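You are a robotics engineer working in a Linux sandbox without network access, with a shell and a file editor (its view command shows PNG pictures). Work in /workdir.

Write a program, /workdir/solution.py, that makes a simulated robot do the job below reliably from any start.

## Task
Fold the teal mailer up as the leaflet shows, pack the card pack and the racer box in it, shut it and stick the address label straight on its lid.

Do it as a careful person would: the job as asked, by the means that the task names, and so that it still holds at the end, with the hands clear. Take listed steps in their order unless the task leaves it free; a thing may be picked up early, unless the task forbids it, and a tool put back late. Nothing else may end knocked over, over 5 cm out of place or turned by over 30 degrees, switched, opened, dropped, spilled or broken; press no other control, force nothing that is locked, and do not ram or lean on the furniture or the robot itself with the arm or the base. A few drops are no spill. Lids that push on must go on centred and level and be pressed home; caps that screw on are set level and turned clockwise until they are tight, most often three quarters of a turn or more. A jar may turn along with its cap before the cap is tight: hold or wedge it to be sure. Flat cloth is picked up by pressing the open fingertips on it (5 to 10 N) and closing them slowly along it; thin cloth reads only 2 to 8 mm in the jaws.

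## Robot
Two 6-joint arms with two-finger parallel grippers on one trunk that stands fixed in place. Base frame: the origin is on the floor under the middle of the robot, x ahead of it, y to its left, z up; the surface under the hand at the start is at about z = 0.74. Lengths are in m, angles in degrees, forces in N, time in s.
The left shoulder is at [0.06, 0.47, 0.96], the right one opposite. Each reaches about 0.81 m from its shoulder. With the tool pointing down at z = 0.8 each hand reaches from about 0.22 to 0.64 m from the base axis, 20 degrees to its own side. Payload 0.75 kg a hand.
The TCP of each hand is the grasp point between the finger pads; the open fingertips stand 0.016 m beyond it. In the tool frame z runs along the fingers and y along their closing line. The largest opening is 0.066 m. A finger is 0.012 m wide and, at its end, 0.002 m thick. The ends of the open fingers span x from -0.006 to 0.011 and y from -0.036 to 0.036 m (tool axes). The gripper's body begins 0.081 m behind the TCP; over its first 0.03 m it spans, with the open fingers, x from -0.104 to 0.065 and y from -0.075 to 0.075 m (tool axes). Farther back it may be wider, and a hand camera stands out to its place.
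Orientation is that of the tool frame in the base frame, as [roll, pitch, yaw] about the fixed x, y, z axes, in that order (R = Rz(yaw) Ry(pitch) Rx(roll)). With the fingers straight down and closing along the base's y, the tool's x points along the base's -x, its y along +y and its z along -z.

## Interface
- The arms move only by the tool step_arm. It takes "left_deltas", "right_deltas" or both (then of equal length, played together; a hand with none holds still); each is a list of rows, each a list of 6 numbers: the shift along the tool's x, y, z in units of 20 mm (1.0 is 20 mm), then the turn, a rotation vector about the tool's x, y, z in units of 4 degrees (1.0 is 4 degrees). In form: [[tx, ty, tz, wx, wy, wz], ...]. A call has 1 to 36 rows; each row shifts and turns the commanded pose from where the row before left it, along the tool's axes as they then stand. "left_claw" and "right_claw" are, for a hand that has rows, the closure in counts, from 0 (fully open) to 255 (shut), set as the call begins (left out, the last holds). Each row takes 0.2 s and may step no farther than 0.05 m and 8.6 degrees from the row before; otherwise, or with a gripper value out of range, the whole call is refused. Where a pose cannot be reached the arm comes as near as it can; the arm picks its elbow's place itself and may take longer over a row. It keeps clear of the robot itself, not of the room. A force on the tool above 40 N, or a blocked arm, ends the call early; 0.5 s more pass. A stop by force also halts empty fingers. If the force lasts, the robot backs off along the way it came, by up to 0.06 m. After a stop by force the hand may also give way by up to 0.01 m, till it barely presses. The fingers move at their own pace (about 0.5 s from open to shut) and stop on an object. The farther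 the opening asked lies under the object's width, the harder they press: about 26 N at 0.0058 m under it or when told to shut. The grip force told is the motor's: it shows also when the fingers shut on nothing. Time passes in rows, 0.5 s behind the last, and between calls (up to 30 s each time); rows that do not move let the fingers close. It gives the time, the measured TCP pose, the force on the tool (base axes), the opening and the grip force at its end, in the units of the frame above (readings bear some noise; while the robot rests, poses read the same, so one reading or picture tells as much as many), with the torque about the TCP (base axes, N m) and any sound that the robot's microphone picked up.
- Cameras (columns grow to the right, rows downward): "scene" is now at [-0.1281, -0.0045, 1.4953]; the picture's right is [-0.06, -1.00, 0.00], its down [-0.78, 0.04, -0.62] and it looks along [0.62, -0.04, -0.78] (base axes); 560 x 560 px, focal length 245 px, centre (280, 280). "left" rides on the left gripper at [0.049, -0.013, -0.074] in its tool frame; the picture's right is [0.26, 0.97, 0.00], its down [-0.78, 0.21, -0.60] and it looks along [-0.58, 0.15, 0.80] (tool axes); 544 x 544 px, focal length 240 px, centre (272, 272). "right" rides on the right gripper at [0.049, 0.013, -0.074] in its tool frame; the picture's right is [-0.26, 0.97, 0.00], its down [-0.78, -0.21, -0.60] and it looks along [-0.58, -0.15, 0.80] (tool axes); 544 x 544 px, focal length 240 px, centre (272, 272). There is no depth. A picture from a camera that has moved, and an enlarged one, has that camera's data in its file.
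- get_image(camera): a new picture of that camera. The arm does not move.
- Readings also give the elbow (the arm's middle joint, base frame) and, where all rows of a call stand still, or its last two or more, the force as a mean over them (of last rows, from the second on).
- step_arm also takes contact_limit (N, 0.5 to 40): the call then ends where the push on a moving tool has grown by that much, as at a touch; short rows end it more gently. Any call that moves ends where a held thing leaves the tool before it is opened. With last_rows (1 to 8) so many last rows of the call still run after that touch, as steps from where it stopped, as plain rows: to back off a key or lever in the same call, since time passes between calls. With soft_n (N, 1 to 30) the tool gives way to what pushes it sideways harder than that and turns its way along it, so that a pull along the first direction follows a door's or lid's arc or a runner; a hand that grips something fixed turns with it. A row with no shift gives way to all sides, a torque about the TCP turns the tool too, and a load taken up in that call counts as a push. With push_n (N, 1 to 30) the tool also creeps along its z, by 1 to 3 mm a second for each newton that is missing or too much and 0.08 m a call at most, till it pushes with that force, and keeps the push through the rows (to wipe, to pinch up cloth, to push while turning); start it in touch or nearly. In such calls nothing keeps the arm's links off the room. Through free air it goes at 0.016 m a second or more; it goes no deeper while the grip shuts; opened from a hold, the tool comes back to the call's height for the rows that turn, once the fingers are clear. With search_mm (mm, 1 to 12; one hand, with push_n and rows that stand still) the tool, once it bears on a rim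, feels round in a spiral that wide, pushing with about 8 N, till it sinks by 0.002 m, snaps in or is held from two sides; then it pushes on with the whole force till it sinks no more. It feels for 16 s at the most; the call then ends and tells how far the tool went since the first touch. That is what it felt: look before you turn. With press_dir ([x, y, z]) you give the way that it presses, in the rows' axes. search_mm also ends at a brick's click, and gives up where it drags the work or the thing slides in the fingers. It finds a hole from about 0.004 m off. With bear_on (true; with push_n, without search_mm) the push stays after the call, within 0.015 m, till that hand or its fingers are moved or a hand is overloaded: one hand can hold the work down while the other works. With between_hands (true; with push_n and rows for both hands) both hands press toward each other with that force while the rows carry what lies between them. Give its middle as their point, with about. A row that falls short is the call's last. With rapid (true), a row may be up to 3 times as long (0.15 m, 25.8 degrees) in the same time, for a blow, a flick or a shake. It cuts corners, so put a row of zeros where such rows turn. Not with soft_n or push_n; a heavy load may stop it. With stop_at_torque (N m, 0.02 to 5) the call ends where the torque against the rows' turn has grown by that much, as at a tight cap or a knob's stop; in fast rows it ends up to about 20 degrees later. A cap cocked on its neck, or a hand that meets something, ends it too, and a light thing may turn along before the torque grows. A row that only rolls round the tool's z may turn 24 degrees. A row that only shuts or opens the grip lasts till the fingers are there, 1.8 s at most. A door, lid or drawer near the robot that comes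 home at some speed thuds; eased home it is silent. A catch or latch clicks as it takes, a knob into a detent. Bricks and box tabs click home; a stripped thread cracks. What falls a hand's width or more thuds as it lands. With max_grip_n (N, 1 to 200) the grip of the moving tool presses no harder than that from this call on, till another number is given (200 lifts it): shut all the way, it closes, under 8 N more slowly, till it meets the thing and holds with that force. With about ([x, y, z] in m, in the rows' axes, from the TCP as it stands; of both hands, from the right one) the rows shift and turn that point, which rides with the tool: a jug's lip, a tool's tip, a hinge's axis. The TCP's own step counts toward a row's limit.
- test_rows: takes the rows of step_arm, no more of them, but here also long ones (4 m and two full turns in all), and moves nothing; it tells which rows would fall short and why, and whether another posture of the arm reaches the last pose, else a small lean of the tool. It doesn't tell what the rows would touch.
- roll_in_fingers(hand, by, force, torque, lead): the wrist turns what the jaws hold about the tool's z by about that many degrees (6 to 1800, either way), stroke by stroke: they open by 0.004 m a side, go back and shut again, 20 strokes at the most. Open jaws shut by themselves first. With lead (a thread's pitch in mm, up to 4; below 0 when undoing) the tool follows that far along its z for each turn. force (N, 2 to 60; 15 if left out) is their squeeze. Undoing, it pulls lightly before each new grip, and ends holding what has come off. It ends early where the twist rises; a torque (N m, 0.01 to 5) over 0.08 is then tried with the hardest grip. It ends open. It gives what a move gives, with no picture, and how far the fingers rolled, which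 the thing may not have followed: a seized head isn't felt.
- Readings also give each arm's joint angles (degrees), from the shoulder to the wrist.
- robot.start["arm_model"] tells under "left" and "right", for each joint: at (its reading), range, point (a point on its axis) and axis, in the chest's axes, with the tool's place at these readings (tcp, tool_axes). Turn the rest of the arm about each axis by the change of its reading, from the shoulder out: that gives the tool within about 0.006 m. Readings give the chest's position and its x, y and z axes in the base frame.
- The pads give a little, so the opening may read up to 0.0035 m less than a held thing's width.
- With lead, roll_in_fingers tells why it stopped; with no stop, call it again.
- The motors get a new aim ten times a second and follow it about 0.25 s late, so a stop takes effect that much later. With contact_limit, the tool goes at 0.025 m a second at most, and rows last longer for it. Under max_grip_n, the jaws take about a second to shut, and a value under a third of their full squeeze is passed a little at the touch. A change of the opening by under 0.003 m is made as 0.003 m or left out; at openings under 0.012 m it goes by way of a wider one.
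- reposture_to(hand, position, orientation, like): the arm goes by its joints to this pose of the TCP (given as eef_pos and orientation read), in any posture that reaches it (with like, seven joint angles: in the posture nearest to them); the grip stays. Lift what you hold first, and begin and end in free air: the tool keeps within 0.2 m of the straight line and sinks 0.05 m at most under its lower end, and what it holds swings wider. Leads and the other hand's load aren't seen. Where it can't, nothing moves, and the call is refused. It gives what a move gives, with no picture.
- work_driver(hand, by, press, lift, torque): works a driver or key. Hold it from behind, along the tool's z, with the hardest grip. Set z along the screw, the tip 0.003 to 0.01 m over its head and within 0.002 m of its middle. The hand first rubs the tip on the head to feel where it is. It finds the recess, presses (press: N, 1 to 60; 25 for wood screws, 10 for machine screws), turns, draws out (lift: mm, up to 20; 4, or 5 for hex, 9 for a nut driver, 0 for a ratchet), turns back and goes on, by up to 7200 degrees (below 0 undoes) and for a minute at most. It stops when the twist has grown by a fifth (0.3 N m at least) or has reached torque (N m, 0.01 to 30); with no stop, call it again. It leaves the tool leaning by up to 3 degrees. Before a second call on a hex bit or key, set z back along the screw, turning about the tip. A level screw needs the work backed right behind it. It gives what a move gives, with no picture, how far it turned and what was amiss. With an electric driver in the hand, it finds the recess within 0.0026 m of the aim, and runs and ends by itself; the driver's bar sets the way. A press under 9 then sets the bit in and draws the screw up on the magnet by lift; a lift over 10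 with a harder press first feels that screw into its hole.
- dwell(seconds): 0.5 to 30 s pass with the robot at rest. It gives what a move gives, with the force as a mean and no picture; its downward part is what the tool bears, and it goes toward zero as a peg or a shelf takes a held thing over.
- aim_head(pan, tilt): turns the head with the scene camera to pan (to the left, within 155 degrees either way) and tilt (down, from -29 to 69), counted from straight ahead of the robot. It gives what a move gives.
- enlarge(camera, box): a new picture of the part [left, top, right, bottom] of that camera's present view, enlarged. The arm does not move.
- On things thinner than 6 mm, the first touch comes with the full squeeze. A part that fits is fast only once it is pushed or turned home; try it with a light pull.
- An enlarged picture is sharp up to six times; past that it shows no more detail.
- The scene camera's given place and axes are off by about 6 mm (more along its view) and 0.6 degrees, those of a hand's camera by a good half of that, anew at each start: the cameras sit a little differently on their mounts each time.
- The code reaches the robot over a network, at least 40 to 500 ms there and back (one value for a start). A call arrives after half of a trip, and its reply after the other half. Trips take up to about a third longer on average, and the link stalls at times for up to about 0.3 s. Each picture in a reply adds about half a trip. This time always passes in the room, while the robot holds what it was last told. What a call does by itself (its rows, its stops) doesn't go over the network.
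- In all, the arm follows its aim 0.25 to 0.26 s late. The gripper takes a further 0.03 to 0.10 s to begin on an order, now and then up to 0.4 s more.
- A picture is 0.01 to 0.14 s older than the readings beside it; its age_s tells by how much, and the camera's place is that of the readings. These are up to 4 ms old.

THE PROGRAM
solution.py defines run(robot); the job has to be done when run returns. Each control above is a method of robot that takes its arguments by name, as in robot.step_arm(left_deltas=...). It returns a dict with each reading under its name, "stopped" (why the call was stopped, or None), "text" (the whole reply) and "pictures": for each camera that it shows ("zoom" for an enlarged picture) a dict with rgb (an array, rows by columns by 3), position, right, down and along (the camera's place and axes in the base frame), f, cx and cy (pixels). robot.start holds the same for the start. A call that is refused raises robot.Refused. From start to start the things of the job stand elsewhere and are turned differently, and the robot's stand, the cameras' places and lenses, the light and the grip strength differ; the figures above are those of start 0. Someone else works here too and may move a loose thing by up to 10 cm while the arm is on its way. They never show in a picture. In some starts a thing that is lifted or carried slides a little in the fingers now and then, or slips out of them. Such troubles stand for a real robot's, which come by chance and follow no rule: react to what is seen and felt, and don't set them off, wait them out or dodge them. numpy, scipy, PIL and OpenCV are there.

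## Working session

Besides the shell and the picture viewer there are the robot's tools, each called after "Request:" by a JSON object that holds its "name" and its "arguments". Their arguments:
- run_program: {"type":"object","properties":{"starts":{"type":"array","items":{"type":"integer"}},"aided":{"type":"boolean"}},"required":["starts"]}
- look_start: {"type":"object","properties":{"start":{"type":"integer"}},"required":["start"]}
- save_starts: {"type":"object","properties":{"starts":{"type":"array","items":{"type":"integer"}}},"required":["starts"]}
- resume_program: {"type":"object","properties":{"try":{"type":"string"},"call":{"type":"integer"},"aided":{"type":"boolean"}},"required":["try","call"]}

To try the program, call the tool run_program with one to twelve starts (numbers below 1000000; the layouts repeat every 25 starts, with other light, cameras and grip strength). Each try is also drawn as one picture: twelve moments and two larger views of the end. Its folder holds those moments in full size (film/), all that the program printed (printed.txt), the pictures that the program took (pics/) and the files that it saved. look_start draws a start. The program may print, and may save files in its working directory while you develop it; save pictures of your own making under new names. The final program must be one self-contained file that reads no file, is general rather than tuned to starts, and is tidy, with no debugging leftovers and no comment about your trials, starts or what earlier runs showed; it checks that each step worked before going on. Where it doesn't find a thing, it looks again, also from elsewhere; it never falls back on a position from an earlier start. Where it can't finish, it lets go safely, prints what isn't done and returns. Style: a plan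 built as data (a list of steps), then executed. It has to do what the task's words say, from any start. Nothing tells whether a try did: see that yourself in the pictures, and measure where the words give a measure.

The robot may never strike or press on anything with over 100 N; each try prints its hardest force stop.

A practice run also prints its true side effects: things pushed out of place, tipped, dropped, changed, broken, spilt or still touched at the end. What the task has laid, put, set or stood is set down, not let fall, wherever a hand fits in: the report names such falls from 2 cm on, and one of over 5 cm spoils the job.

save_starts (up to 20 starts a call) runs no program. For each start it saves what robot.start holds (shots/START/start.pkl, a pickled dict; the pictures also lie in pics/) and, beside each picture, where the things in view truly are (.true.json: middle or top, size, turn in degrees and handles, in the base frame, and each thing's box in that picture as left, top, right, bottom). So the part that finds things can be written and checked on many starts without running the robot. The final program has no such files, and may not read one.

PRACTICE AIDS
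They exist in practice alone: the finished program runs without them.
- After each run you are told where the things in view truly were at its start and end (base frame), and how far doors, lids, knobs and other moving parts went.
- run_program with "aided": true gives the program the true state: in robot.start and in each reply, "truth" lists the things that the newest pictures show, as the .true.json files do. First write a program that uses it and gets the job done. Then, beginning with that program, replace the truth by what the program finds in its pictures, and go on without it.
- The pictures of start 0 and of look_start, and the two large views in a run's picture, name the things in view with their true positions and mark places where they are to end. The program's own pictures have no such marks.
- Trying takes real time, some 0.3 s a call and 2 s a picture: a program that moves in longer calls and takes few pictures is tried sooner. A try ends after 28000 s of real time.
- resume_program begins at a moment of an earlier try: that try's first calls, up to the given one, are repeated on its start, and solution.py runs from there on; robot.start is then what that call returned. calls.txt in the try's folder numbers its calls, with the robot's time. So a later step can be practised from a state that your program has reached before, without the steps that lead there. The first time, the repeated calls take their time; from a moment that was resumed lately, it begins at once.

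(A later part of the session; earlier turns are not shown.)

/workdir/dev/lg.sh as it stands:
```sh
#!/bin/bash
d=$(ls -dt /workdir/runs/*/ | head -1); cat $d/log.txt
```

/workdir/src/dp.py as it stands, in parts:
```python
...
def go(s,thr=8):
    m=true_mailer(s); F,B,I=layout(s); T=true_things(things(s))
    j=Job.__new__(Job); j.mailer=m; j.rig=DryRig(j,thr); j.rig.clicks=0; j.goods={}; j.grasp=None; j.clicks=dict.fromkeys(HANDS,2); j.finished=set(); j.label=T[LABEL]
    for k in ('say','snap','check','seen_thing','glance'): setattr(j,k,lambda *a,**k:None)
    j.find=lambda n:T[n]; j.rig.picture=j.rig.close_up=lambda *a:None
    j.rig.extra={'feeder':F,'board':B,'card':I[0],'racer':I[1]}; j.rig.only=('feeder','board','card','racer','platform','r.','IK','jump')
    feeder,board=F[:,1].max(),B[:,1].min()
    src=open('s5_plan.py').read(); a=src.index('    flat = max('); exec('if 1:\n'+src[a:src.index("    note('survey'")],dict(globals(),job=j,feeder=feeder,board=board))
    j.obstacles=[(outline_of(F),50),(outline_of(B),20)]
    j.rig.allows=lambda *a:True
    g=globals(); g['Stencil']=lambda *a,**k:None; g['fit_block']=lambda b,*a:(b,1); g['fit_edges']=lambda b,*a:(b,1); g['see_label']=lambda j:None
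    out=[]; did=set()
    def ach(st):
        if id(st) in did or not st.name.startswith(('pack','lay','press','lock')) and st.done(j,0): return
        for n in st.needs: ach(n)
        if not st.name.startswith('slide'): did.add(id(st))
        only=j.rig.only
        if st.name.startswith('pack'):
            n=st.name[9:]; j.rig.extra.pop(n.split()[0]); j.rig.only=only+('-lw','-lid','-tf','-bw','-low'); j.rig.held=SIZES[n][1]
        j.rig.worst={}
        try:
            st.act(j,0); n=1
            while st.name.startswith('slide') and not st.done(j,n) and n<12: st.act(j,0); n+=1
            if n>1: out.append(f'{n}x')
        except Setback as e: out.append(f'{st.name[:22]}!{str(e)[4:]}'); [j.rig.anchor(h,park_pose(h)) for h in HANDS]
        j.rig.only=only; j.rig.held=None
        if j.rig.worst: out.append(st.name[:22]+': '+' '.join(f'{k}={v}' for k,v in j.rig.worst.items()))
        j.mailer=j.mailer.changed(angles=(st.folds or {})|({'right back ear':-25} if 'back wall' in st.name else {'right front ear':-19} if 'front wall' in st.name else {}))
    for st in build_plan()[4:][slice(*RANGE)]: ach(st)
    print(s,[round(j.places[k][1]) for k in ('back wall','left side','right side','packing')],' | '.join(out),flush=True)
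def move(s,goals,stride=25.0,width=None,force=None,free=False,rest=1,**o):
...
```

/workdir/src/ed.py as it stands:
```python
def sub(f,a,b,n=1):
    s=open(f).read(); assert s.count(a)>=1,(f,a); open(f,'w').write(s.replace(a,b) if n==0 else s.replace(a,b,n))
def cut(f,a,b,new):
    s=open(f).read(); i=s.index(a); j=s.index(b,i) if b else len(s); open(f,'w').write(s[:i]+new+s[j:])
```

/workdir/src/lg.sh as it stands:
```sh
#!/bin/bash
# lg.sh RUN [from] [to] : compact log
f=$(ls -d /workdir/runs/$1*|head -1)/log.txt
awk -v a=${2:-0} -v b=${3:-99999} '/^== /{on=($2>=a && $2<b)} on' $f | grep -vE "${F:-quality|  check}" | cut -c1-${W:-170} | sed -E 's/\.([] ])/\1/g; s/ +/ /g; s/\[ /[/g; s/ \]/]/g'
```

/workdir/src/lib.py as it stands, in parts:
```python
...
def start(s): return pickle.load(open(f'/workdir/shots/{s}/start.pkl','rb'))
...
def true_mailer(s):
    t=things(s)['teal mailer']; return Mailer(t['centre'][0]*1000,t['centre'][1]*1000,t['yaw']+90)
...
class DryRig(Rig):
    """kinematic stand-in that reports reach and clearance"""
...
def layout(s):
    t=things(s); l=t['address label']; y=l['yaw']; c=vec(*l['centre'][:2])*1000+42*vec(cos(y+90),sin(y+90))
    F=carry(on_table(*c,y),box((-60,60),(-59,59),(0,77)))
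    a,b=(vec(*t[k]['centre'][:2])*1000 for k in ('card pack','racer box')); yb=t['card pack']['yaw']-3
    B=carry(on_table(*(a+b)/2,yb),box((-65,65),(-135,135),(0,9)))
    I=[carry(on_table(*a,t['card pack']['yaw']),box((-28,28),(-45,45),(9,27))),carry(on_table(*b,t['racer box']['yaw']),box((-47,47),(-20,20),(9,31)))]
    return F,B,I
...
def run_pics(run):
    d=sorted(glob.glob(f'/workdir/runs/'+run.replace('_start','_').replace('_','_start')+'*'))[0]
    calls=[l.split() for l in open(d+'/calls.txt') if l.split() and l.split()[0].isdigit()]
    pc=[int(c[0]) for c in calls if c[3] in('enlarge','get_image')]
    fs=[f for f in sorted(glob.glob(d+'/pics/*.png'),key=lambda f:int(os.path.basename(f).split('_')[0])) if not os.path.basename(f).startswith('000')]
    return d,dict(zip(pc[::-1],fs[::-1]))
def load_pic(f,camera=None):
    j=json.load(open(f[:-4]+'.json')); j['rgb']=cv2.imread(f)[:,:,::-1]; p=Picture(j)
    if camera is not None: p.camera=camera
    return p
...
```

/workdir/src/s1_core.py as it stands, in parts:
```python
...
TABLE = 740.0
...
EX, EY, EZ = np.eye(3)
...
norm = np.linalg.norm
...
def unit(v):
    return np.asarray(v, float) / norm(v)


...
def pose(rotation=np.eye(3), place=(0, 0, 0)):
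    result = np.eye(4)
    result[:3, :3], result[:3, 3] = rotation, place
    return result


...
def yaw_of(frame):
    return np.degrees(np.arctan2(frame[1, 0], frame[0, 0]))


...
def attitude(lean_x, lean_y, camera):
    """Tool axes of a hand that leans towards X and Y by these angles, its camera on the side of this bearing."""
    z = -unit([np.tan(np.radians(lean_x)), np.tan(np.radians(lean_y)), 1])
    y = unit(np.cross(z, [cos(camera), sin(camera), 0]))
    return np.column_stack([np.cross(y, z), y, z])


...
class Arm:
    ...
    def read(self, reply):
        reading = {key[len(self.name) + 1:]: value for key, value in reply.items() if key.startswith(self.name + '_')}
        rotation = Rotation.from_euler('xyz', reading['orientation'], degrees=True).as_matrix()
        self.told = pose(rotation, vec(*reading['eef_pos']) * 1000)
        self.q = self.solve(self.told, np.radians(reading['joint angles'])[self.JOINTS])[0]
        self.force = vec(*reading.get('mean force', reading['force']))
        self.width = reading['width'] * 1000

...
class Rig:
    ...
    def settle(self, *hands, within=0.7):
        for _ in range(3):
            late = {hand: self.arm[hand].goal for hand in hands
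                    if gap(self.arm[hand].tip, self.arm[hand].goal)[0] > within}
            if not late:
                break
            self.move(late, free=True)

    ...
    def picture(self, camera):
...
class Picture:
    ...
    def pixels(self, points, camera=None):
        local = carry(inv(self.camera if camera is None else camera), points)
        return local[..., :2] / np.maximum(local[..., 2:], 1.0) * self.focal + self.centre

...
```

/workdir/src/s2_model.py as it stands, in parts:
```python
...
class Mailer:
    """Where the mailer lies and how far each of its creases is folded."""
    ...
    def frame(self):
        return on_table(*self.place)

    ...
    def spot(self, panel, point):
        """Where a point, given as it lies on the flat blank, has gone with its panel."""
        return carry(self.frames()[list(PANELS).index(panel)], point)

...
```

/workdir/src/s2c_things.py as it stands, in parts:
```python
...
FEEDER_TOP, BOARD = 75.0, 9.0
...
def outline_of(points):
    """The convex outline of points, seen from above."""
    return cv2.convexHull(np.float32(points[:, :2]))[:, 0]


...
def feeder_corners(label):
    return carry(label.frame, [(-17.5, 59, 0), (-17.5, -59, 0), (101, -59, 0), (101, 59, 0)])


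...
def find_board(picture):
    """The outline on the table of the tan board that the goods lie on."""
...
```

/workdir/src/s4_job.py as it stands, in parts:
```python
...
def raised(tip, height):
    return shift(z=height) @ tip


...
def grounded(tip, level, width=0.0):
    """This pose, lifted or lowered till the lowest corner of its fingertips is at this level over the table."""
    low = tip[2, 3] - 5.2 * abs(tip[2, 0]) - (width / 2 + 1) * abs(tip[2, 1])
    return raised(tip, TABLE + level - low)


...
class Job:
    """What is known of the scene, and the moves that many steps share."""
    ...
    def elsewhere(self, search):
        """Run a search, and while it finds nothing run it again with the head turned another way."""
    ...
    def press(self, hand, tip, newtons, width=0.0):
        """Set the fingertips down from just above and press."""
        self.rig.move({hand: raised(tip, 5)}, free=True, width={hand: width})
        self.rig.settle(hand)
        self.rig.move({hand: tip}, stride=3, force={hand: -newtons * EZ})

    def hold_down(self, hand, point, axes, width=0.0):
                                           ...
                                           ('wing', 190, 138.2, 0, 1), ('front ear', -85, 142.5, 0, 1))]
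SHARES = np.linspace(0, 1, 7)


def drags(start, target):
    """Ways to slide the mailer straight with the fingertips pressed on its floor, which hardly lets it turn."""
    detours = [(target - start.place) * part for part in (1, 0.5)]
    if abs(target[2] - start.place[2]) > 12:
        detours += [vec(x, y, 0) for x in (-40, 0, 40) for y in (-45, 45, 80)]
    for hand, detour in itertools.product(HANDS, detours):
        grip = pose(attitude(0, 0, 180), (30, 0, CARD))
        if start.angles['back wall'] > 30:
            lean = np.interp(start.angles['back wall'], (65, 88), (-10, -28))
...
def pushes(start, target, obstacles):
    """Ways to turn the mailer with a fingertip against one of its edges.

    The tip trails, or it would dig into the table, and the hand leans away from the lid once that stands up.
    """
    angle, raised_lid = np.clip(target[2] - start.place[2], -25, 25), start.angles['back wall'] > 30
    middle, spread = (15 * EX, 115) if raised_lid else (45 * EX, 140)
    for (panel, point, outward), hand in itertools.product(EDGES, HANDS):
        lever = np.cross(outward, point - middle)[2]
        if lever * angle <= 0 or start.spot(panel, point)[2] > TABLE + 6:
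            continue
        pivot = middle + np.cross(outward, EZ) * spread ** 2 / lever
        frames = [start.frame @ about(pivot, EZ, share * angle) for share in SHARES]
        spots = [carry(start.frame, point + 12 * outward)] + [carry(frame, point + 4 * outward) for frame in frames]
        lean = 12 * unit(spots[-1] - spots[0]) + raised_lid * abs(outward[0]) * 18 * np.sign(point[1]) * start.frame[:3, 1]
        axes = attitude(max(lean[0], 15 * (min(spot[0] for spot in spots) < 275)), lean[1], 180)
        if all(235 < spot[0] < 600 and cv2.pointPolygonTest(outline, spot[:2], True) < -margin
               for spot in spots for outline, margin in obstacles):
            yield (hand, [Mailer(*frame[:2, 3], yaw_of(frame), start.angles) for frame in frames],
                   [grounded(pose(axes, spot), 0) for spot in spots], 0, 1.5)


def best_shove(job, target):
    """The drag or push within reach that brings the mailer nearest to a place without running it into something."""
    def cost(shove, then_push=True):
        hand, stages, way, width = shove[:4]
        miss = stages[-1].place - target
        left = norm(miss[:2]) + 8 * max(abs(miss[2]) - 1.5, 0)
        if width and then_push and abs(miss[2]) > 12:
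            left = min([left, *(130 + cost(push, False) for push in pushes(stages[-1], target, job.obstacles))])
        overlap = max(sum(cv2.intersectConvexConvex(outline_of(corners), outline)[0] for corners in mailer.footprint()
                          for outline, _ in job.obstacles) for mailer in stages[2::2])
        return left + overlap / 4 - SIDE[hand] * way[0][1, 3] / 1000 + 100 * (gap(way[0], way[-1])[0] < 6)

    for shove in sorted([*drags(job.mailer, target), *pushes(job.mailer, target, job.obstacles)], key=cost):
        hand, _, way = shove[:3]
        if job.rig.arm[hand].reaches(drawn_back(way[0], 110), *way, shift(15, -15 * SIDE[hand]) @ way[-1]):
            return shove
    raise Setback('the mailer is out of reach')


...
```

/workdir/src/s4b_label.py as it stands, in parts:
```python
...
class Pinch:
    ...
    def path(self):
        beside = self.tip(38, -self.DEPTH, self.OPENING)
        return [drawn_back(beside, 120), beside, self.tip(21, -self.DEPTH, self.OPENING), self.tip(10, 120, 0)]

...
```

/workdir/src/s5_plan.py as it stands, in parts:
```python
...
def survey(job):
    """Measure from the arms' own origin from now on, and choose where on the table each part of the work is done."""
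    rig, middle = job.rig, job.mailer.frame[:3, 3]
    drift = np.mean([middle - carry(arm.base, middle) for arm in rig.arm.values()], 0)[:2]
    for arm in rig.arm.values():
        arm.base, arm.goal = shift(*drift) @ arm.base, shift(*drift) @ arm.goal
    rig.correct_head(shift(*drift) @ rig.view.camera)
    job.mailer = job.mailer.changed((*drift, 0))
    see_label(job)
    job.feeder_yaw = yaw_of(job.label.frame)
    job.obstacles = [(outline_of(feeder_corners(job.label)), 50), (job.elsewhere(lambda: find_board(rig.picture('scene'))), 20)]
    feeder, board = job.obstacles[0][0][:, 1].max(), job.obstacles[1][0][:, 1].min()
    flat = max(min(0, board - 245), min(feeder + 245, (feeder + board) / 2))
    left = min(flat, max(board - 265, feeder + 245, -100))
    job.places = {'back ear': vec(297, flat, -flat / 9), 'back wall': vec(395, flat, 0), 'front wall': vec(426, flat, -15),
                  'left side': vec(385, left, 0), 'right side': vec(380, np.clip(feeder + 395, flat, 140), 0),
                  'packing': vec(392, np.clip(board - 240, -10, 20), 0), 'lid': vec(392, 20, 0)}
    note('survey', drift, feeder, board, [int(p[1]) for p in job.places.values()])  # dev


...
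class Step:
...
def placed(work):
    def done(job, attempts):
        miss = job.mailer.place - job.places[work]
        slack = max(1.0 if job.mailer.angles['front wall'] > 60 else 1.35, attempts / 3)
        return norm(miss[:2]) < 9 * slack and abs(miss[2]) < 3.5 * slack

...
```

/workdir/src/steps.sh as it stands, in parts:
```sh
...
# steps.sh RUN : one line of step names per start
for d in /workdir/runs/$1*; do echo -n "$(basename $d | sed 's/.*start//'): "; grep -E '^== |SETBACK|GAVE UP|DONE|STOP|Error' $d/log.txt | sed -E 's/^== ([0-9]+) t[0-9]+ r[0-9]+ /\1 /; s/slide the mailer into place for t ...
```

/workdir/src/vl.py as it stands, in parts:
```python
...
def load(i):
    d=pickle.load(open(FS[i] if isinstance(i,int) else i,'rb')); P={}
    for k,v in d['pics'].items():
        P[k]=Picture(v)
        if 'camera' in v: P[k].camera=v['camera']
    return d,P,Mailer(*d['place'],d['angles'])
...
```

View /workdir/v/a.png

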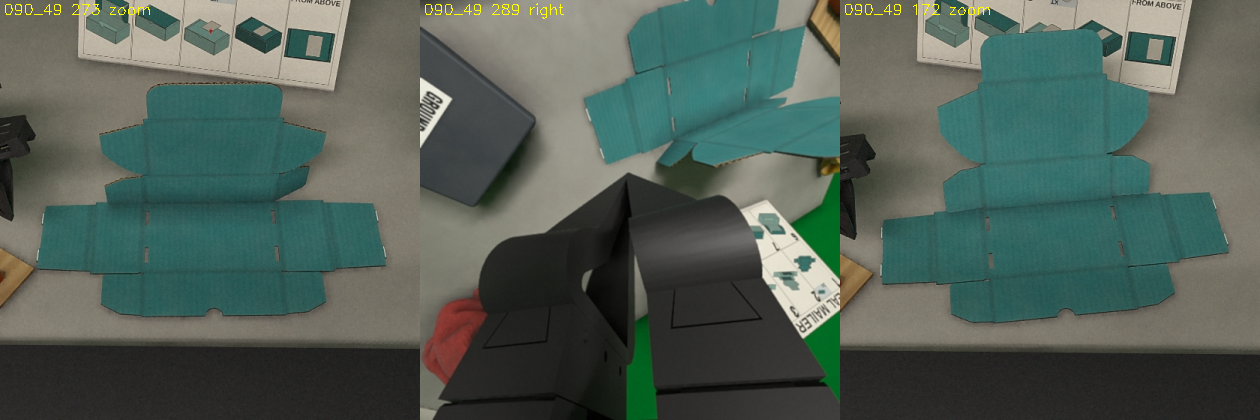

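```bash
cd /workdir/runs; sed -n 75,86p 090_start36/calls.txt | tr '\n' ';'; echo; grep -B6 -A3 "^STOP 96" 090_start40/log.txt | grep -v quality| cut -c1-140; sed -n 89,99p 090_start40/calls.txt | tr '\n' ';'; echo; ls 090_start36 | grep -v "ck_\|look_"; for d in 090_start*; do echo -n "${d#*start}: "; grep -A12 "fold the back wall #" $d/log.txt | grep "^look" | grep -o "rbe=[-0-9/?]*" | tr '\n' ' '; done; grep -h "^ *[0-9.]* *\|left\b" 090_start36/log.txt | head -0; grep -E "^(left|right) [0-9]" 090_start36/log.txt 090_start40/log.txt 090_start49/log.txt | cut -c1-200
```

```text
75 144.5 s get_image;76 148.8 s step_arm;77 149.0 s enlarge;78 151.1 s step_arm;79 152.2 s step_arm;80 153.3 s step_arm;81 154.4 s step_arm;82 155.7 s step_arm;83 157.8 s step_arm;84 160.1 s step_arm;85 161.5 s reposture_to;86 162.6 s step_arm;
  behind [-3.21 -1.2 ] [0.41 0.48 0.17]
look 89 [297. -52.   1.] [-5. -3.  0.] 
== 89 t170 r199 slide the mailer into place for the back ear #2.0
  shove right 66.0 [327. -52. 743.] [297. -37.   1.]
  check 0.1 0.0 132 132
STOP 96 stopped in row 3 (right hand): the force on the tool passed its limit at 40 N (the readings are from after the
trouble {'right': (array([55., 45., 80.,  4., 55., 58.]), (np.float64(6.334649510536902), np.float64(0.20216141244859137)))}
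SETBACK a move was stopped: stopped in row 3 (right hand): the force on the tool passed its limit at 40 N (the readings are from after the s
89 171.7 s get_image;90 175.5 s step_arm;91 175.8 s enlarge;92 178.0 s step_arm;93 179.2 s step_arm;94 180.4 s step_arm;95 181.6 s step_arm;96 182.9 s step_arm;97 185.2 s step_arm;98 187.9 s step_arm;99 189.4 s reposture_to;
calls.txt
film
film.png
log.txt
pics
printed.txt
solution.py
36: rbe=-23 40: rbe=-25 42: rbe=-29 43: rbe=-28 45: rbe=-27 46: rbe=-26 48: rbe=-27 49: rbe=-30 50: rbe=-29 52: rbe=-29 53: rbe=-25 58: rbe=-29 090_start36/log.txt:left 11 [1.2 0.7 0.7 0.9 1.1 0.8 0.6 0.5 0.5 0.4 0.6] [ 0.22  0.35  0.25  0.09 -0.07 -2.83] [-0.7 -1.  -2.9] 0.6
090_start36/log.txt:right 11 [0.4 1.  0.6 0.5 0.4 0.4 1.3 0.4 0.4 0.7 0.2] [-0.04 -0.06  0.05 -0.01 -0.29  2.27] [-0.3 -5.1  1.5] 0.6
090_start40/log.txt:left 11 [0.9 0.6 0.5 0.4 0.3 0.5 0.4 0.4 0.4 0.3 0.5] [ 0.71  0.22  0.36  0.89 -2.02 -1.56] [ 1.7 -1.  -4.1] 0.5
090_start40/log.txt:right 11 [1.2 0.4 1.  1.  0.7 0.8 0.4 0.5 0.6 0.4 0.9] [ 1.63  0.36 -0.09 -3.95  0.17 -2.94] [-1.9  3.9  0.1] 0.8
090_start49/log.txt:left 11 [0.5 0.4 0.8 0.9 0.4 0.6 0.5 0.6 0.3 0.6 0.4] [ 0.1  -0.13 -0.08  2.17 -1.74  0.76] [-2.  -1.3  1. ] 0.6
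090_start49/log.txt:right 11 [0.5 0.4 0.5 1.2 0.4 1.  0.5 0.7 0.9 0.5 0.5] [-0.53  0.29  0.03  1.51 -0.25 -0.12] [-1.   1.4 -3.3] 0.4
```

```bash
cd /workdir/src; PYTHONPATH=. python3 - <<'E'
from ed import *
sub('s4_job.py','''        """Set the fingertips down from just above and press."""
        self.rig.move({hand: raised(tip, 5)}, free=True, width={hand: width})
        self.rig.settle(hand)
        self.rig.move({hand: tip}, stride=3, force={hand: -newtons * EZ})
''','''        """Set the fingertips down gently from just above, and press."""
        self.rig.move({hand: raised(tip, 5)}, free=True, width={hand: width})
        self.rig.settle(hand)
        for push in sorted({1.5, newtons}):
            self.rig.move({hand: tip}, stride=2, force={hand: -push * EZ})
''')
sub('s4_job.py','''SHARES = np.linspace(0, 1, 7)
''','''SHARES = np.linspace(0, 1, 7)
HAND = np.array([(x, y, -z) for xs, ys, z in (((0,), (0,), 0), ((-24, 24), (-25, 25), 57), ((62,), (-26, 26), 88),
                                              ((-22, 22), (-75, -40, 40, 75), 97), ((-115, -70), (-22, 22), 113))
                 for x in xs for y in ys])


def is_clear(tip, obstacles):
    """Whether a closed hand at this pose passes over or beside these obstacles, each given by outline and height."""
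    return all(cv2.pointPolygonTest(outline, point[:2], True) < -20
               for point in carry(tip, HAND) for outline, height in obstacles if point[2] < TABLE + height + 10)
''')
cut('s4_job.py',"        lean = 12 * unit(spots[-1] - spots[0])","def best_shove","""        heading = unit(spots[-1] - spots[0])
        lean = 12 * heading + raised_lid * abs(outward[0]) * 18 * np.sign(point[1]) * start.frame[:3, 1]
        axes = attitude(max(lean[0] + 11 * max(heading[0], 0), 15 * (min(spot[0] for spot in spots) < 275)), lean[1], 180)
        way = [grounded(pose(axes, spot), 0) for spot in spots]
        if all(235 < tip[0, 3] < 600 and is_clear(tip, obstacles) for tip in way):
            yield hand, [Mailer(*frame[:2, 3], yaw_of(frame), start.angles) for frame in frames], way, 0, 1.5


""")
sub('s4_job.py','''    """The drag or push within reach that brings the mailer nearest to a place without running it into something."""
''','''    """The drag or push within reach that brings the mailer nearest to a place without running it into something.

    A push away from the robot bears on the table the harder for its friction, so it counts as worse.
    """
''')
sub('s4_job.py','''        left = norm(miss[:2]) + 8 * max(abs(miss[2]) - 1.5, 0)
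''','''        left = norm(miss[:2]) + 8 * max(abs(miss[2]) - 1.5, 0) + 35 * (not width and way[-1][0, 3] > way[0][0, 3] + 15)
''')
sub('s5_plan.py',"job.obstacles = [(outline_of(feeder_corners(job.label)), 50), (job.elsewhere(lambda: find_board(rig.picture('scene'))), 20)]",
"""board = job.elsewhere(lambda: find_board(rig.picture('scene')))
    job.obstacles = [(outline_of(feeder_corners(job.label)), FEEDER_TOP), (board, BOARD + 22)]""")
sub('s5_plan.py',"feeder, board = job.obstacles[0][0][:, 1].max(), job.obstacles[1][0][:, 1].min()","feeder, board = job.obstacles[0][0][:, 1].max(), board[:, 1].min()")
E
grep -n "lean\[0\]" s4_job.py; cat dp.py
```

```text
282:        axes = attitude(max(lean[0] + 11 * max(heading[0], 0), 15 * (min(spot[0] for spot in spots) < 275)), lean[1], 180)
429:        return angle, point[0], point[1] * side, -under, lean[0], lean[1] * side, camera * side
# dry run of the whole plan over layouts
exec(open("/workdir/src/lib.py").read())
import sys,io,contextlib
note=lambda *a:None
def go(s,thr=8):
    m=true_mailer(s); F,B,I=layout(s); T=true_things(things(s))
    j=Job.__new__(Job); j.mailer=m; j.rig=DryRig(j,thr); j.rig.clicks=0; j.goods={}; j.grasp=None; j.clicks=dict.fromkeys(HANDS,2); j.finished=set(); j.label=T[LABEL]
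    for k in ('say','snap','check','seen_thing','glance'): setattr(j,k,lambda *a,**k:None)
    j.find=lambda n:T[n]; j.rig.picture=j.rig.close_up=lambda *a:None
    j.rig.extra={'feeder':F,'board':B,'card':I[0],'racer':I[1]}; j.rig.only=('feeder','board','card','racer','platform','r.','IK','jump')
    feeder,board=F[:,1].max(),B[:,1].min()
    src=open('s5_plan.py').read(); a=src.index('    flat = max('); exec('if 1:\n'+src[a:src.index("    note('survey'")],dict(globals(),job=j,feeder=feeder,board=board))
    j.obstacles=[(outline_of(F),50),(outline_of(B),20)]
    j.rig.allows=lambda *a:True
    g=globals(); g['Stencil']=lambda *a,**k:None; g['fit_block']=lambda b,*a:(b,1); g['fit_edges']=lambda b,*a:(b,1); g['see_label']=lambda j:None
    out=[]; did=set()
    def ach(st):
        if id(st) in did or not st.name.startswith(('pack','lay','press','lock')) and st.done(j,0): return
        for n in st.needs: ach(n)
        if not st.name.startswith('slide'): did.add(id(st))
        only=j.rig.only
        if st.name.startswith('pack'):
            n=st.name[9:]; j.rig.extra.pop(n.split()[0]); j.rig.only=only+('-lw','-lid','-tf','-bw','-low'); j.rig.held=SIZES[n][1]
        j.rig.worst={}
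        try:
            st.act(j,0); n=1
            while st.name.startswith('slide') and not st.done(j,n) and n<12: st.act(j,0); n+=1
            if n>1: out.append(f'{n}x')
        except Setback as e: out.append(f'{st.name[:22]}!{str(e)[4:]}'); [j.rig.anchor(h,park_pose(h)) for h in HANDS]
        j.rig.only=only; j.rig.held=None
        if j.rig.worst: out.append(st.name[:22]+': '+' '.join(f'{k}={v}' for k,v in j.rig.worst.items()))
        j.mailer=j.mailer.changed(angles=(st.folds or {})|({'right back ear':-25} if 'back wall' in st.name else {'right front ear':-19} if 'front wall' in st.name else {}))
    for st in build_plan()[4:][slice(*RANGE)]: ach(st)
    print(s,[round(j.places[k][1]) for k in ('back wall','left side','right side','packing')],' | '.join(out),flush=True)
def move(s,goals,stride=25.0,width=None,force=None,free=False,rest=1,**o):
    goals={h:g if isinstance(g,list) else [g] for h,g in goals.items()}
    ways=s.in_step({h:s.arm[h].goal for h in goals},goals,30,10); out=s.worst
    for h,w in (width or {}).items(): s.arm[h].width=w
    for i in range(1,len(next(iter(ways.values())))):
        for h in ways:
            a=s.arm[h]; q=a.joints_for(ways[h][i],a.q); j=np.degrees(np.abs(q-a.q).max()); a.q=q; a.goal=ways[h][i]
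            mg=np.degrees(np.minimum(q-a.limits[:,0],a.limits[:,1]-q))
            if mg.min()<3: out[f'{h[0]}.IK{mg.argmin()}']=min(out.get(f'{h[0]}.IK{mg.argmin()}',99),round(mg.min()))
            if j>45: out[f'{h[0]}.jump']=round(j)
            H=hand_parts(a.goal,a.width,h); P={'platform':PLATFORM,**s.extra}
            if getattr(s,'held',None): P|={n:v for n,v in mailer_parts(s.job.mailer).items() if n in('left wing','lid','tuck flap','back wall','left outer wall')}
            for k,v in H.items():
                for n,p in P.items():
                    d=cdist(v,p)
                    if d<s.thr and not (k=='cube' and n in('lid','tuck flap') and d>3) and not (k[0]=='f' and (n=='board' and s.held or n=='feeder' and h=='right' and a.goal[2,3]<835 and d>0.3)): key=f'{h[0]}.{k}-{short(n)}'; out[key]=min(out.get(key,99),round(d))
DryRig.move=move; DryRig.held=None
def _grip(s,h,w,**k): s.arm[h].width=s.held if s.held and w==0 else w
DryRig.grip=_grip; DryRig.insist=lambda s,h,p,*a:p
Arm.tip=property(lambda a:a.goal if hasattr(a,'goal') else a.true_tool(a.q)@TIP)
label_on_lid=lambda j:shift(1,0,67.5)
RANGE=(None,)
if __name__=='__main__':
    for s in eval(sys.argv[1]): go(s)
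```

```bash
cd /workdir/src; cat > t9.py <<'E'
from lib import *
import sys
note=lambda *a:None
for s in range(25):
    m=true_mailer(s); F,B,I=layout(s); j=Job.__new__(Job); j.rig=DryRig(j); j.obstacles=[(outline_of(F),75),(outline_of(B),31)]
    feeder,board=F[:,1].max(),B[:,1].min()
    src=open('s5_plan.py').read(); a=src.index('    flat = max('); exec('if 1:\n'+src[a:src.index("    note('survey'")],dict(globals(),job=j,feeder=feeder,board=board))
    out=[]
    for work,m0 in (('back ear',m),('back wall',Mailer(*(j.places['back ear']+(5,0,8)),{'back wall':61})),('back wall',Mailer(*(j.places['back ear']+(5,0,22)),{'back wall':61})),('front wall',Mailer(*(j.places['back wall']+(-8,0,-4)),{'back wall':91}))):
        j.mailer=m0; st=placed(work); seq=''
        for n in range(12):
            if st.done(j,n): break
            try: h,stages,way,w,_=best_shove(j,j.places[work])
            except Setback: seq+='X'; break
            d=(way[-1]-way[0])[:2,3]; j.mailer=stages[-1]
            seq+='d' if w else h[0].upper()+('+' if d[0]>15 else '-' if d[0]<-15 else 'y')
        out.append(seq)
    print(s,*out,end=' | ',flush=True)
E
OMP_NUM_THREADS=1 timeout 560 python3 t9.py
```

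```text
0 R-d dR-d R-d R-d | 1 R-R-d dR- R-d R-d | 2 dL-d dR-d dR-d R-d | 3 L-dL-d dR- dR-d R-d | 4 d dR-d dL+d R-d | 5 R-R-d dR- R-d R-d | 6 R-R-d dR-d R-d R-d | 7 L-d dR-d dR-d R-d | 8 dR-d dR-d R-d R-d | 9 L-d dR-d ddR-d R-d | 10 L-d dL+d dL+dRyd R-d | 11 R-d dR-d dL+d R-d | 12 d dR-d dR-R-d R-d | 13 d dR- ddR-d R-d | 14 R-dR-d dR-d dR-d R-d | 15 dL-L- dR-d dR-d R-d | 16 dL-L-d dR-d dR-d R-d | 17 d dR-d dR-d R-d | 18 R-d dR-d ddR-d R-d | 19 dL-L-dL-d ddR-d ddR-dR- R-d | 20 L-d dR- dR-d R-d | 21 R-d dR-d dR-d R-d | 22 dL-L-d dR-d ddR-d R-d | 23 R-d dR-d dR-d R-d | 24 R-d dR-d dR-d R-d | 
```

```bash
cd /workdir/src; for d in ../runs/090_start*; do echo -n "${d#*start}: "; grep -E "^== " $d/log.txt | grep -v slide | grep -v "#0.0" | sed -E 's/^== ([0-9]+) t[0-9]+ r[0-9]+ /\1 /; s/ the / /g; s/ wall over.*click//' | tr '\n' ';'; grep -c "held thing" $d/log.txt; done; python3 - <<'E'
from lib import *
d,P=run_pics('090_53'); print(d)
S=start(0)
import glob
fs=[f for c,f in sorted(P.items()) if f.endswith('zoom.png')]
ims=[cv2.imread(fs[0]),cv2.imread(fs[-1])]
a=cv2.imread('/workdir/runs/090_start49/pics/'+os.path.basename(run_pics('090_49')[1][289])); 
cv2.imwrite('/workdir/v/a.png',np.hstack([cv2.resize(ims[0][:len(ims[0])//2],(900,450)),cv2.resize(ims[1],(450,450))]))
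E
```

```text
36: 596 pack card pack #0.25;5
40: 1
42: 1
43: 1
45: 569 pack card pack #0.25;641 pack racer box #1.0;4
46: 4
48: 2
49: 0
50: 3
52: 2
53: 797 take label off its feeder #0.25;3
58: 808 make room for fingers at feeder #1.0;822 make room for fingers at feeder #2.0;1
/workdir/runs/090_start53
```

View /workdir/v/a.png

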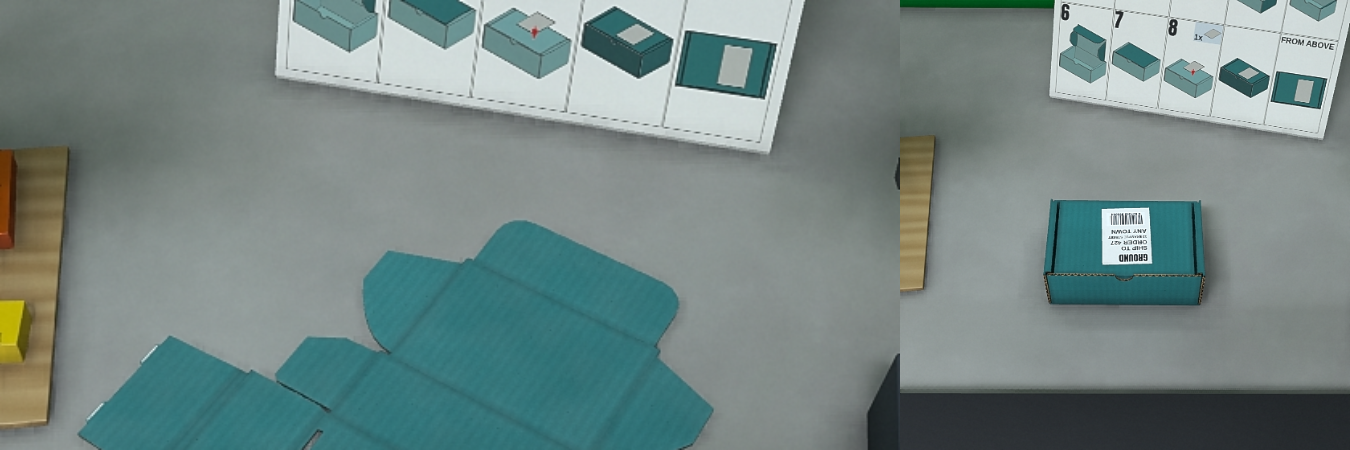

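```bash
cd /workdir/src; python3 - <<'E'
from lib import *
ims=[]
for r in ('090_53','090_50','090_36','090_42','090_46','090_58'):
    d,P=run_pics(r)
    fs=[f for c,f in sorted(P.items()) if f.endswith('zoom.png')]
    best=None
    for f in fs[::-1]:
        j=json.load(open(f[:-4]+'.json')); p=load_pic(f)
        if 700<j['f']*560/len(p.rgb)*1 or True:
            x,y=np.meshgrid(np.arange(150,-260,-0.7),np.arange(700,540,-0.7)); px=p.pixels(np.stack([y,x,np.full_like(x,741)],-1))
            ok=((px>0)&(px<len(p.rgb))).all(-1).mean()
            if best is None or ok*j['f']**0.3>best[0]: best=(ok*j['f']**0.3,p,px)
            if ok>0.95: break
    _,p,px=best; ims.append(cv2.remap(p.rgb[:,:,::-1].astype(np.uint8),px[...,0].astype(np.float32),px[...,1].astype(np.float32),cv2.INTER_CUBIC))
cv2.imwrite('/workdir/v/a.png',np.vstack([np.hstack(ims[:2]),np.hstack(ims[2:4]),np.hstack(ims[4:])]))
E
python3 - <<'E'
import json
t=json.load(open('/workdir/shots/0/pics/000_scene.true.json'))
print([k for k in t]); 
for x in t['things']:
    if not x['name'].startswith('teal mailer ') or 'inside' in x['name']: print({k:v for k,v in x.items() if k not in('box','corners')})
E
```

```text
['time_s', 'things']
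{'name': 'teal mailer', 'centre': [0.286, -0.006, 0.741], 'size': [0.186, 0.113, 0.003], 'yaw': -63.0, 'tilt': 0, 'foot_top_z': [0.74, 0.743]}
{'name': 'card pack', 'centre': [0.373, 0.294, 0.758], 'size': [0.056, 0.09, 0.018], 'yaw': 17.0, 'tilt': 0, 'foot_top_z': [0.749, 0.767]}
{'name': 'teal mailer inside', 'top': [0.289, -0.004, 0.743], 'size': [0.142, 0.086], 'yaw': -63.0}
{'name': 'racer box', 'centre': [0.342, 0.42, 0.76], 'size': [0.095, 0.04, 0.022], 'yaw': 10.0, 'tilt': 0, 'foot_top_z': [0.749, 0.771]}
{'name': 'address label', 'centre': [0.338, -0.431, 0.815], 'size': [0.059, 0.083, 0.0], 'yaw': -80.0, 'tilt': 0, 'foot_top_z': [0.814, 0.816]}
{'name': 'order board', 'centre': [0.356, 0.362, 0.744], 'size': [0.13, 0.27, 0.009], 'yaw': 14.0, 'tilt': 0, 'foot_top_z': [0.74, 0.749]}
```

View /workdir/v/a.png

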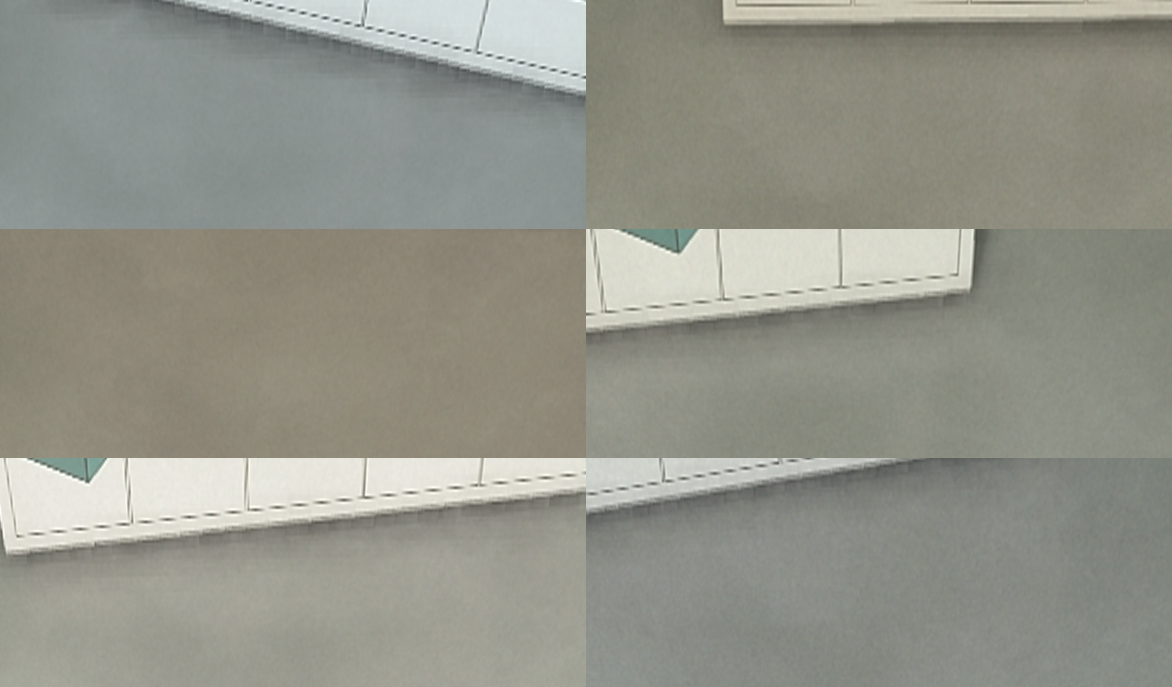

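```bash
cd /workdir/src; python3 - <<'E'
from lib import *
ims=[]
for r in ('090_53','090_50','090_36','090_42','090_46','090_58'):
    d,P=run_pics(r)
    fs=[f for c,f in sorted(P.items()) if f.endswith('zoom.png')]
    best=None
    for f in fs[::-1][:14]:
            p=load_pic(f)
            x,y=np.meshgrid(np.arange(130,-280,-0.7),np.arange(840,690,-0.7)); px=p.pixels(np.stack([y,x,np.full_like(x,741)],-1))
            ok=((px>0)&(px<len(p.rgb))).all(-1).mean()
            if best is None or ok*p.focal**0.3>best[0]: best=(ok*p.focal**0.3,p,px)
    _,p,px=best; ims.append(cv2.remap(p.rgb[:,:,::-1].astype(np.uint8),px[...,0].astype(np.float32),px[...,1].astype(np.float32),cv2.INTER_CUBIC))
cv2.imwrite('/workdir/v/a.png',np.vstack([np.hstack(ims[:2]),np.hstack(ims[2:4]),np.hstack(ims[4:])]))
E
```

```text
(no output)
```

View /workdir/v/a.png

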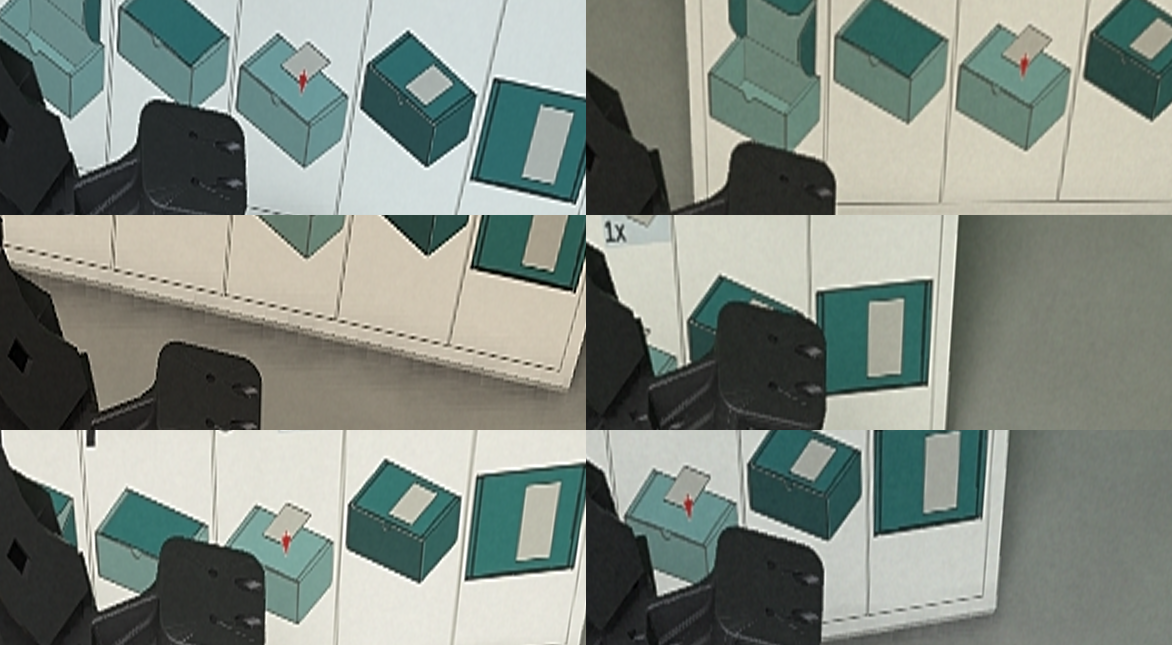

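```bash
cd /workdir/src; F="quality|check|say|look|snap|behind" ./lg.sh 090_start53 780 810 | cut -c1-120; F="quality|check|say|look|snap|behind" ./lg.sh 090_start36 575 600 | cut -c1-120;  F="quality|check|look|snap|behind" ./lg.sh 090_start45 550 680 | cut -c1-150
```

```text
== 784 t1340 r1893 take the label off its feeder #0.0
 thing 786 addre [262 -349 815] -11 err [-0 0.1 0] -0.6
NOTE 788 every row is in reach : 
pinch 1 False [30, 5]
 thing 792 addre [261 -348 815] -10 err [-0.9 1.3 0] -0.2 0.49
 thing 792 addre [261 -348 815] -12 err [-0.8 0.8 0] -1.8 0.5
SETBACK the address label has been moved
== 797 t1363 r1907 take the label off its feeder #0.25
 thing 799 addre [262 -349 815] -11 err [-0 0.2 0] -0.6
NOTE 801 every row is in reach : 
pinch 1 False [30, 5]
 thing 805 addre [260 -350 815] -11 err [-2.1 -1.3 0] -0.4 0.42
 thing 805 addre [260 -349 815] -12 err [-2.3 0.3 0] -1.3 0.51
== 577 t1007 r1397 pack the card pack #0.0
 thing 580 card [510 448 765] -97 err [-14.3 -9.3 16.2] -0.0
NOTE 581 every row is in reach : 
 thing 587 card [517 455 765] 84 err [-7.1 -2.7 16.2] 0.7 0.44
 thing 587 card [523 455 765] 83 err [-0.8 -2.7 16.2] -0.1 0.72
SETBACK the card pack has been moved
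 thing 596 card [513 451 762] 83 err [-11.3 -6.8 12.7] -0.1
== 596 t1030 r1421 pack the card pack #0.25
 thing 599 card [515 452 759] 83 err [-8.7 -4.9 10] 0.1
NOTE 600 every row is in reach : 
 thing 606 card [524 455 759] 83 err [0.1 -2 10] -0.1 0.57
 jump 610 card pack [1 -1 30] 0 tilt 0
 jump 611 card pack [-144 -248 -9] -83 tilt 0
 jump 612 card pack [1 -224 48] 0 tilt 0
 thing 614 card [381 -15 821] 0 err [-2.1 -0.5 3] 0.2 0.7 [-0.66 0 -7.45] [7.48 7.02]
 jump 616 card pack [-1 -1 -71] 0 tilt 3
 thing 632 card [396 -15 743] 1 err [1.6 -0.5 0] 0.6
== 553 t964 r1380 pack the card pack #0.0
 thing 556 card [269 544 763] -89 err [-12.1 -14.9 13.8] -7.7
NOTE 557 every row is in reach : 
 thing 560 card [273 538 763] 93 err [-8.9 -20.1 13.8] -5.8 0.36
 thing 560 card [276 555 763] 98 err [-5.7 -3.6 13.8] -0.8 0.75
SETBACK the card pack has been moved
 thing 569 card [275 557 749] -82 err [-6.7 -1.3 0] -0.8
== 569 t980 r1397 pack the card pack #0.25
 thing 572 card [275 557 749] -82 err [-6.7 -1.3 0] -0.7
NOTE 573 every row is in reach : 
 thing 578 card [275 557 749] 97 err [-6.5 -1.3 0] -1.0 0.82
 say 581 rwt=81 row=90 riw=98 rbe=90 fw=90 at [393 20 -1] tip [-154.5 531.6 15.7] F [2 0 4] w 55.1
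 jump 582 card pack [-3 -1 29] 0 tilt 0
 jump 583 card pack [104 -335 4] 263 tilt 0
 jump 584 card pack [-2 -228 47] 0 tilt 0
 thing 586 card [383 -6 829] 0 err [0.3 -0.2 -0.4] -1.1 0.82 [-0.26 0 0.08] [0.27 0.18]
 jump 587 card pack [15 2 1] 0 tilt 1
 jump 588 card pack [-2 1 -82] 0 tilt 0
 say 593 fw=90 riw=98 bw=89 row=90 rbe=90 rwt=81 liw=92 lfe=90 low=90 lbe=90 at [393 20 -1] tip [1.8 6 10] F [-4 7 5] w 55.1
 thing 604 card [398 -2 743] -179 err [2.8 0.2 0] -0.7
== 604 t1036 r1454 pack the racer box #0.0
 thing 607 racer [285 428 749] 1 err [-6.6 -0.3 0] -0.8
NOTE 608 left hand would fall short : row 10, 11 (row 10: the arm would meet the robot's body; short by 0.029 m and 0.0 degrees; no clear posture reac
NOTE 609 every row is in reach : 
 thing 614 racer [285 427 749] -179 err [-7.2 -1.2 0] -0.6 0.74
 say 617 rwt=81 row=90 riw=98 rbe=90 lfe=90 low=90 lwt=88 at [393 20 -1] tip [-115.1 384.8 19.1] F [1 0 4] w 39.0
 jump 618 racer box [-1 2 30] 1 tilt 0
 jump 619 racer box [71 -155 2] 224 tilt 5
 jump 620 racer box [25 -53 0] -45 tilt 0
 jump 621 racer box [-4 -166 45] 0 tilt 0
 thing 623 racer [381 55 825] 0 err [-1.4 0.7 -0.7] -1.0 0.81 [-1.06 0 0.1] [1.06 1.31]
 jump 624 racer box [16 1 0] 0 tilt 0
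 jump 625 racer box [-3 1 -78] 0 tilt 1
 say 630 liw=92 low=90 lfe=90 fw=90 lbe=90 lwt=88 bw=89 riw=98 row=90 rbe=90 at [393 20 -1] tip [1.1 56.8 13.4] F [0 -0 7] w 39.0
 thing 641 racer [403 57 750] 2 err [6.8 -0.7 7.5] 0.3
== 641 t1103 r1529 pack the racer box #1.0
 thing 644 racer [405 57 743] 1 err [9 -0.1 0] -0.1
NOTE 645 every row is in reach : 
 thing 650 racer [407 58 743] 0 err [10.8 0.2 0] -0.8 0.72
 say 653 liw=92 low=90 lbe=90 bw=89 lfe=90 lwt=88 fw=90 l=-2 riw=98 rbe=90 at [393 20 -1] tip [11.7 57.4 13.6] F [-2 1 5] w 39.0
 jump 654 racer box [2 -1 29] 0 tilt 0
 thing 656 racer [397 57 772] 0 err [-0.5 0.2 -0.6] -1.0 0.89 [-11.07 -0 0.36] [11.08 0.89]
 jump 658 racer box [0 1 -24] -1 tilt 1
 say 663 liw=92 low=90 lbe=90 bw=89 lfe=90 lwt=88 fw=90 riw=98 rbe=90 row=90 at [394 20 -1] tip [11.6 56.5 13.5] F [-2 2 8] w 39.0
 thing 674 racer [396 57 743] -1 err [-1.1 -0.5 0] -0.4
== 674 t1159 r1597 fold the tuck flap #0.0
 say 687 rfe=90 rwt=81 riw=99 row=90 rbe=90 tf=114 fw=90 lwt=88 at [395 20 -2] tip [268.3 60.4 0.3] F [-6 4 6] w 1.8
```

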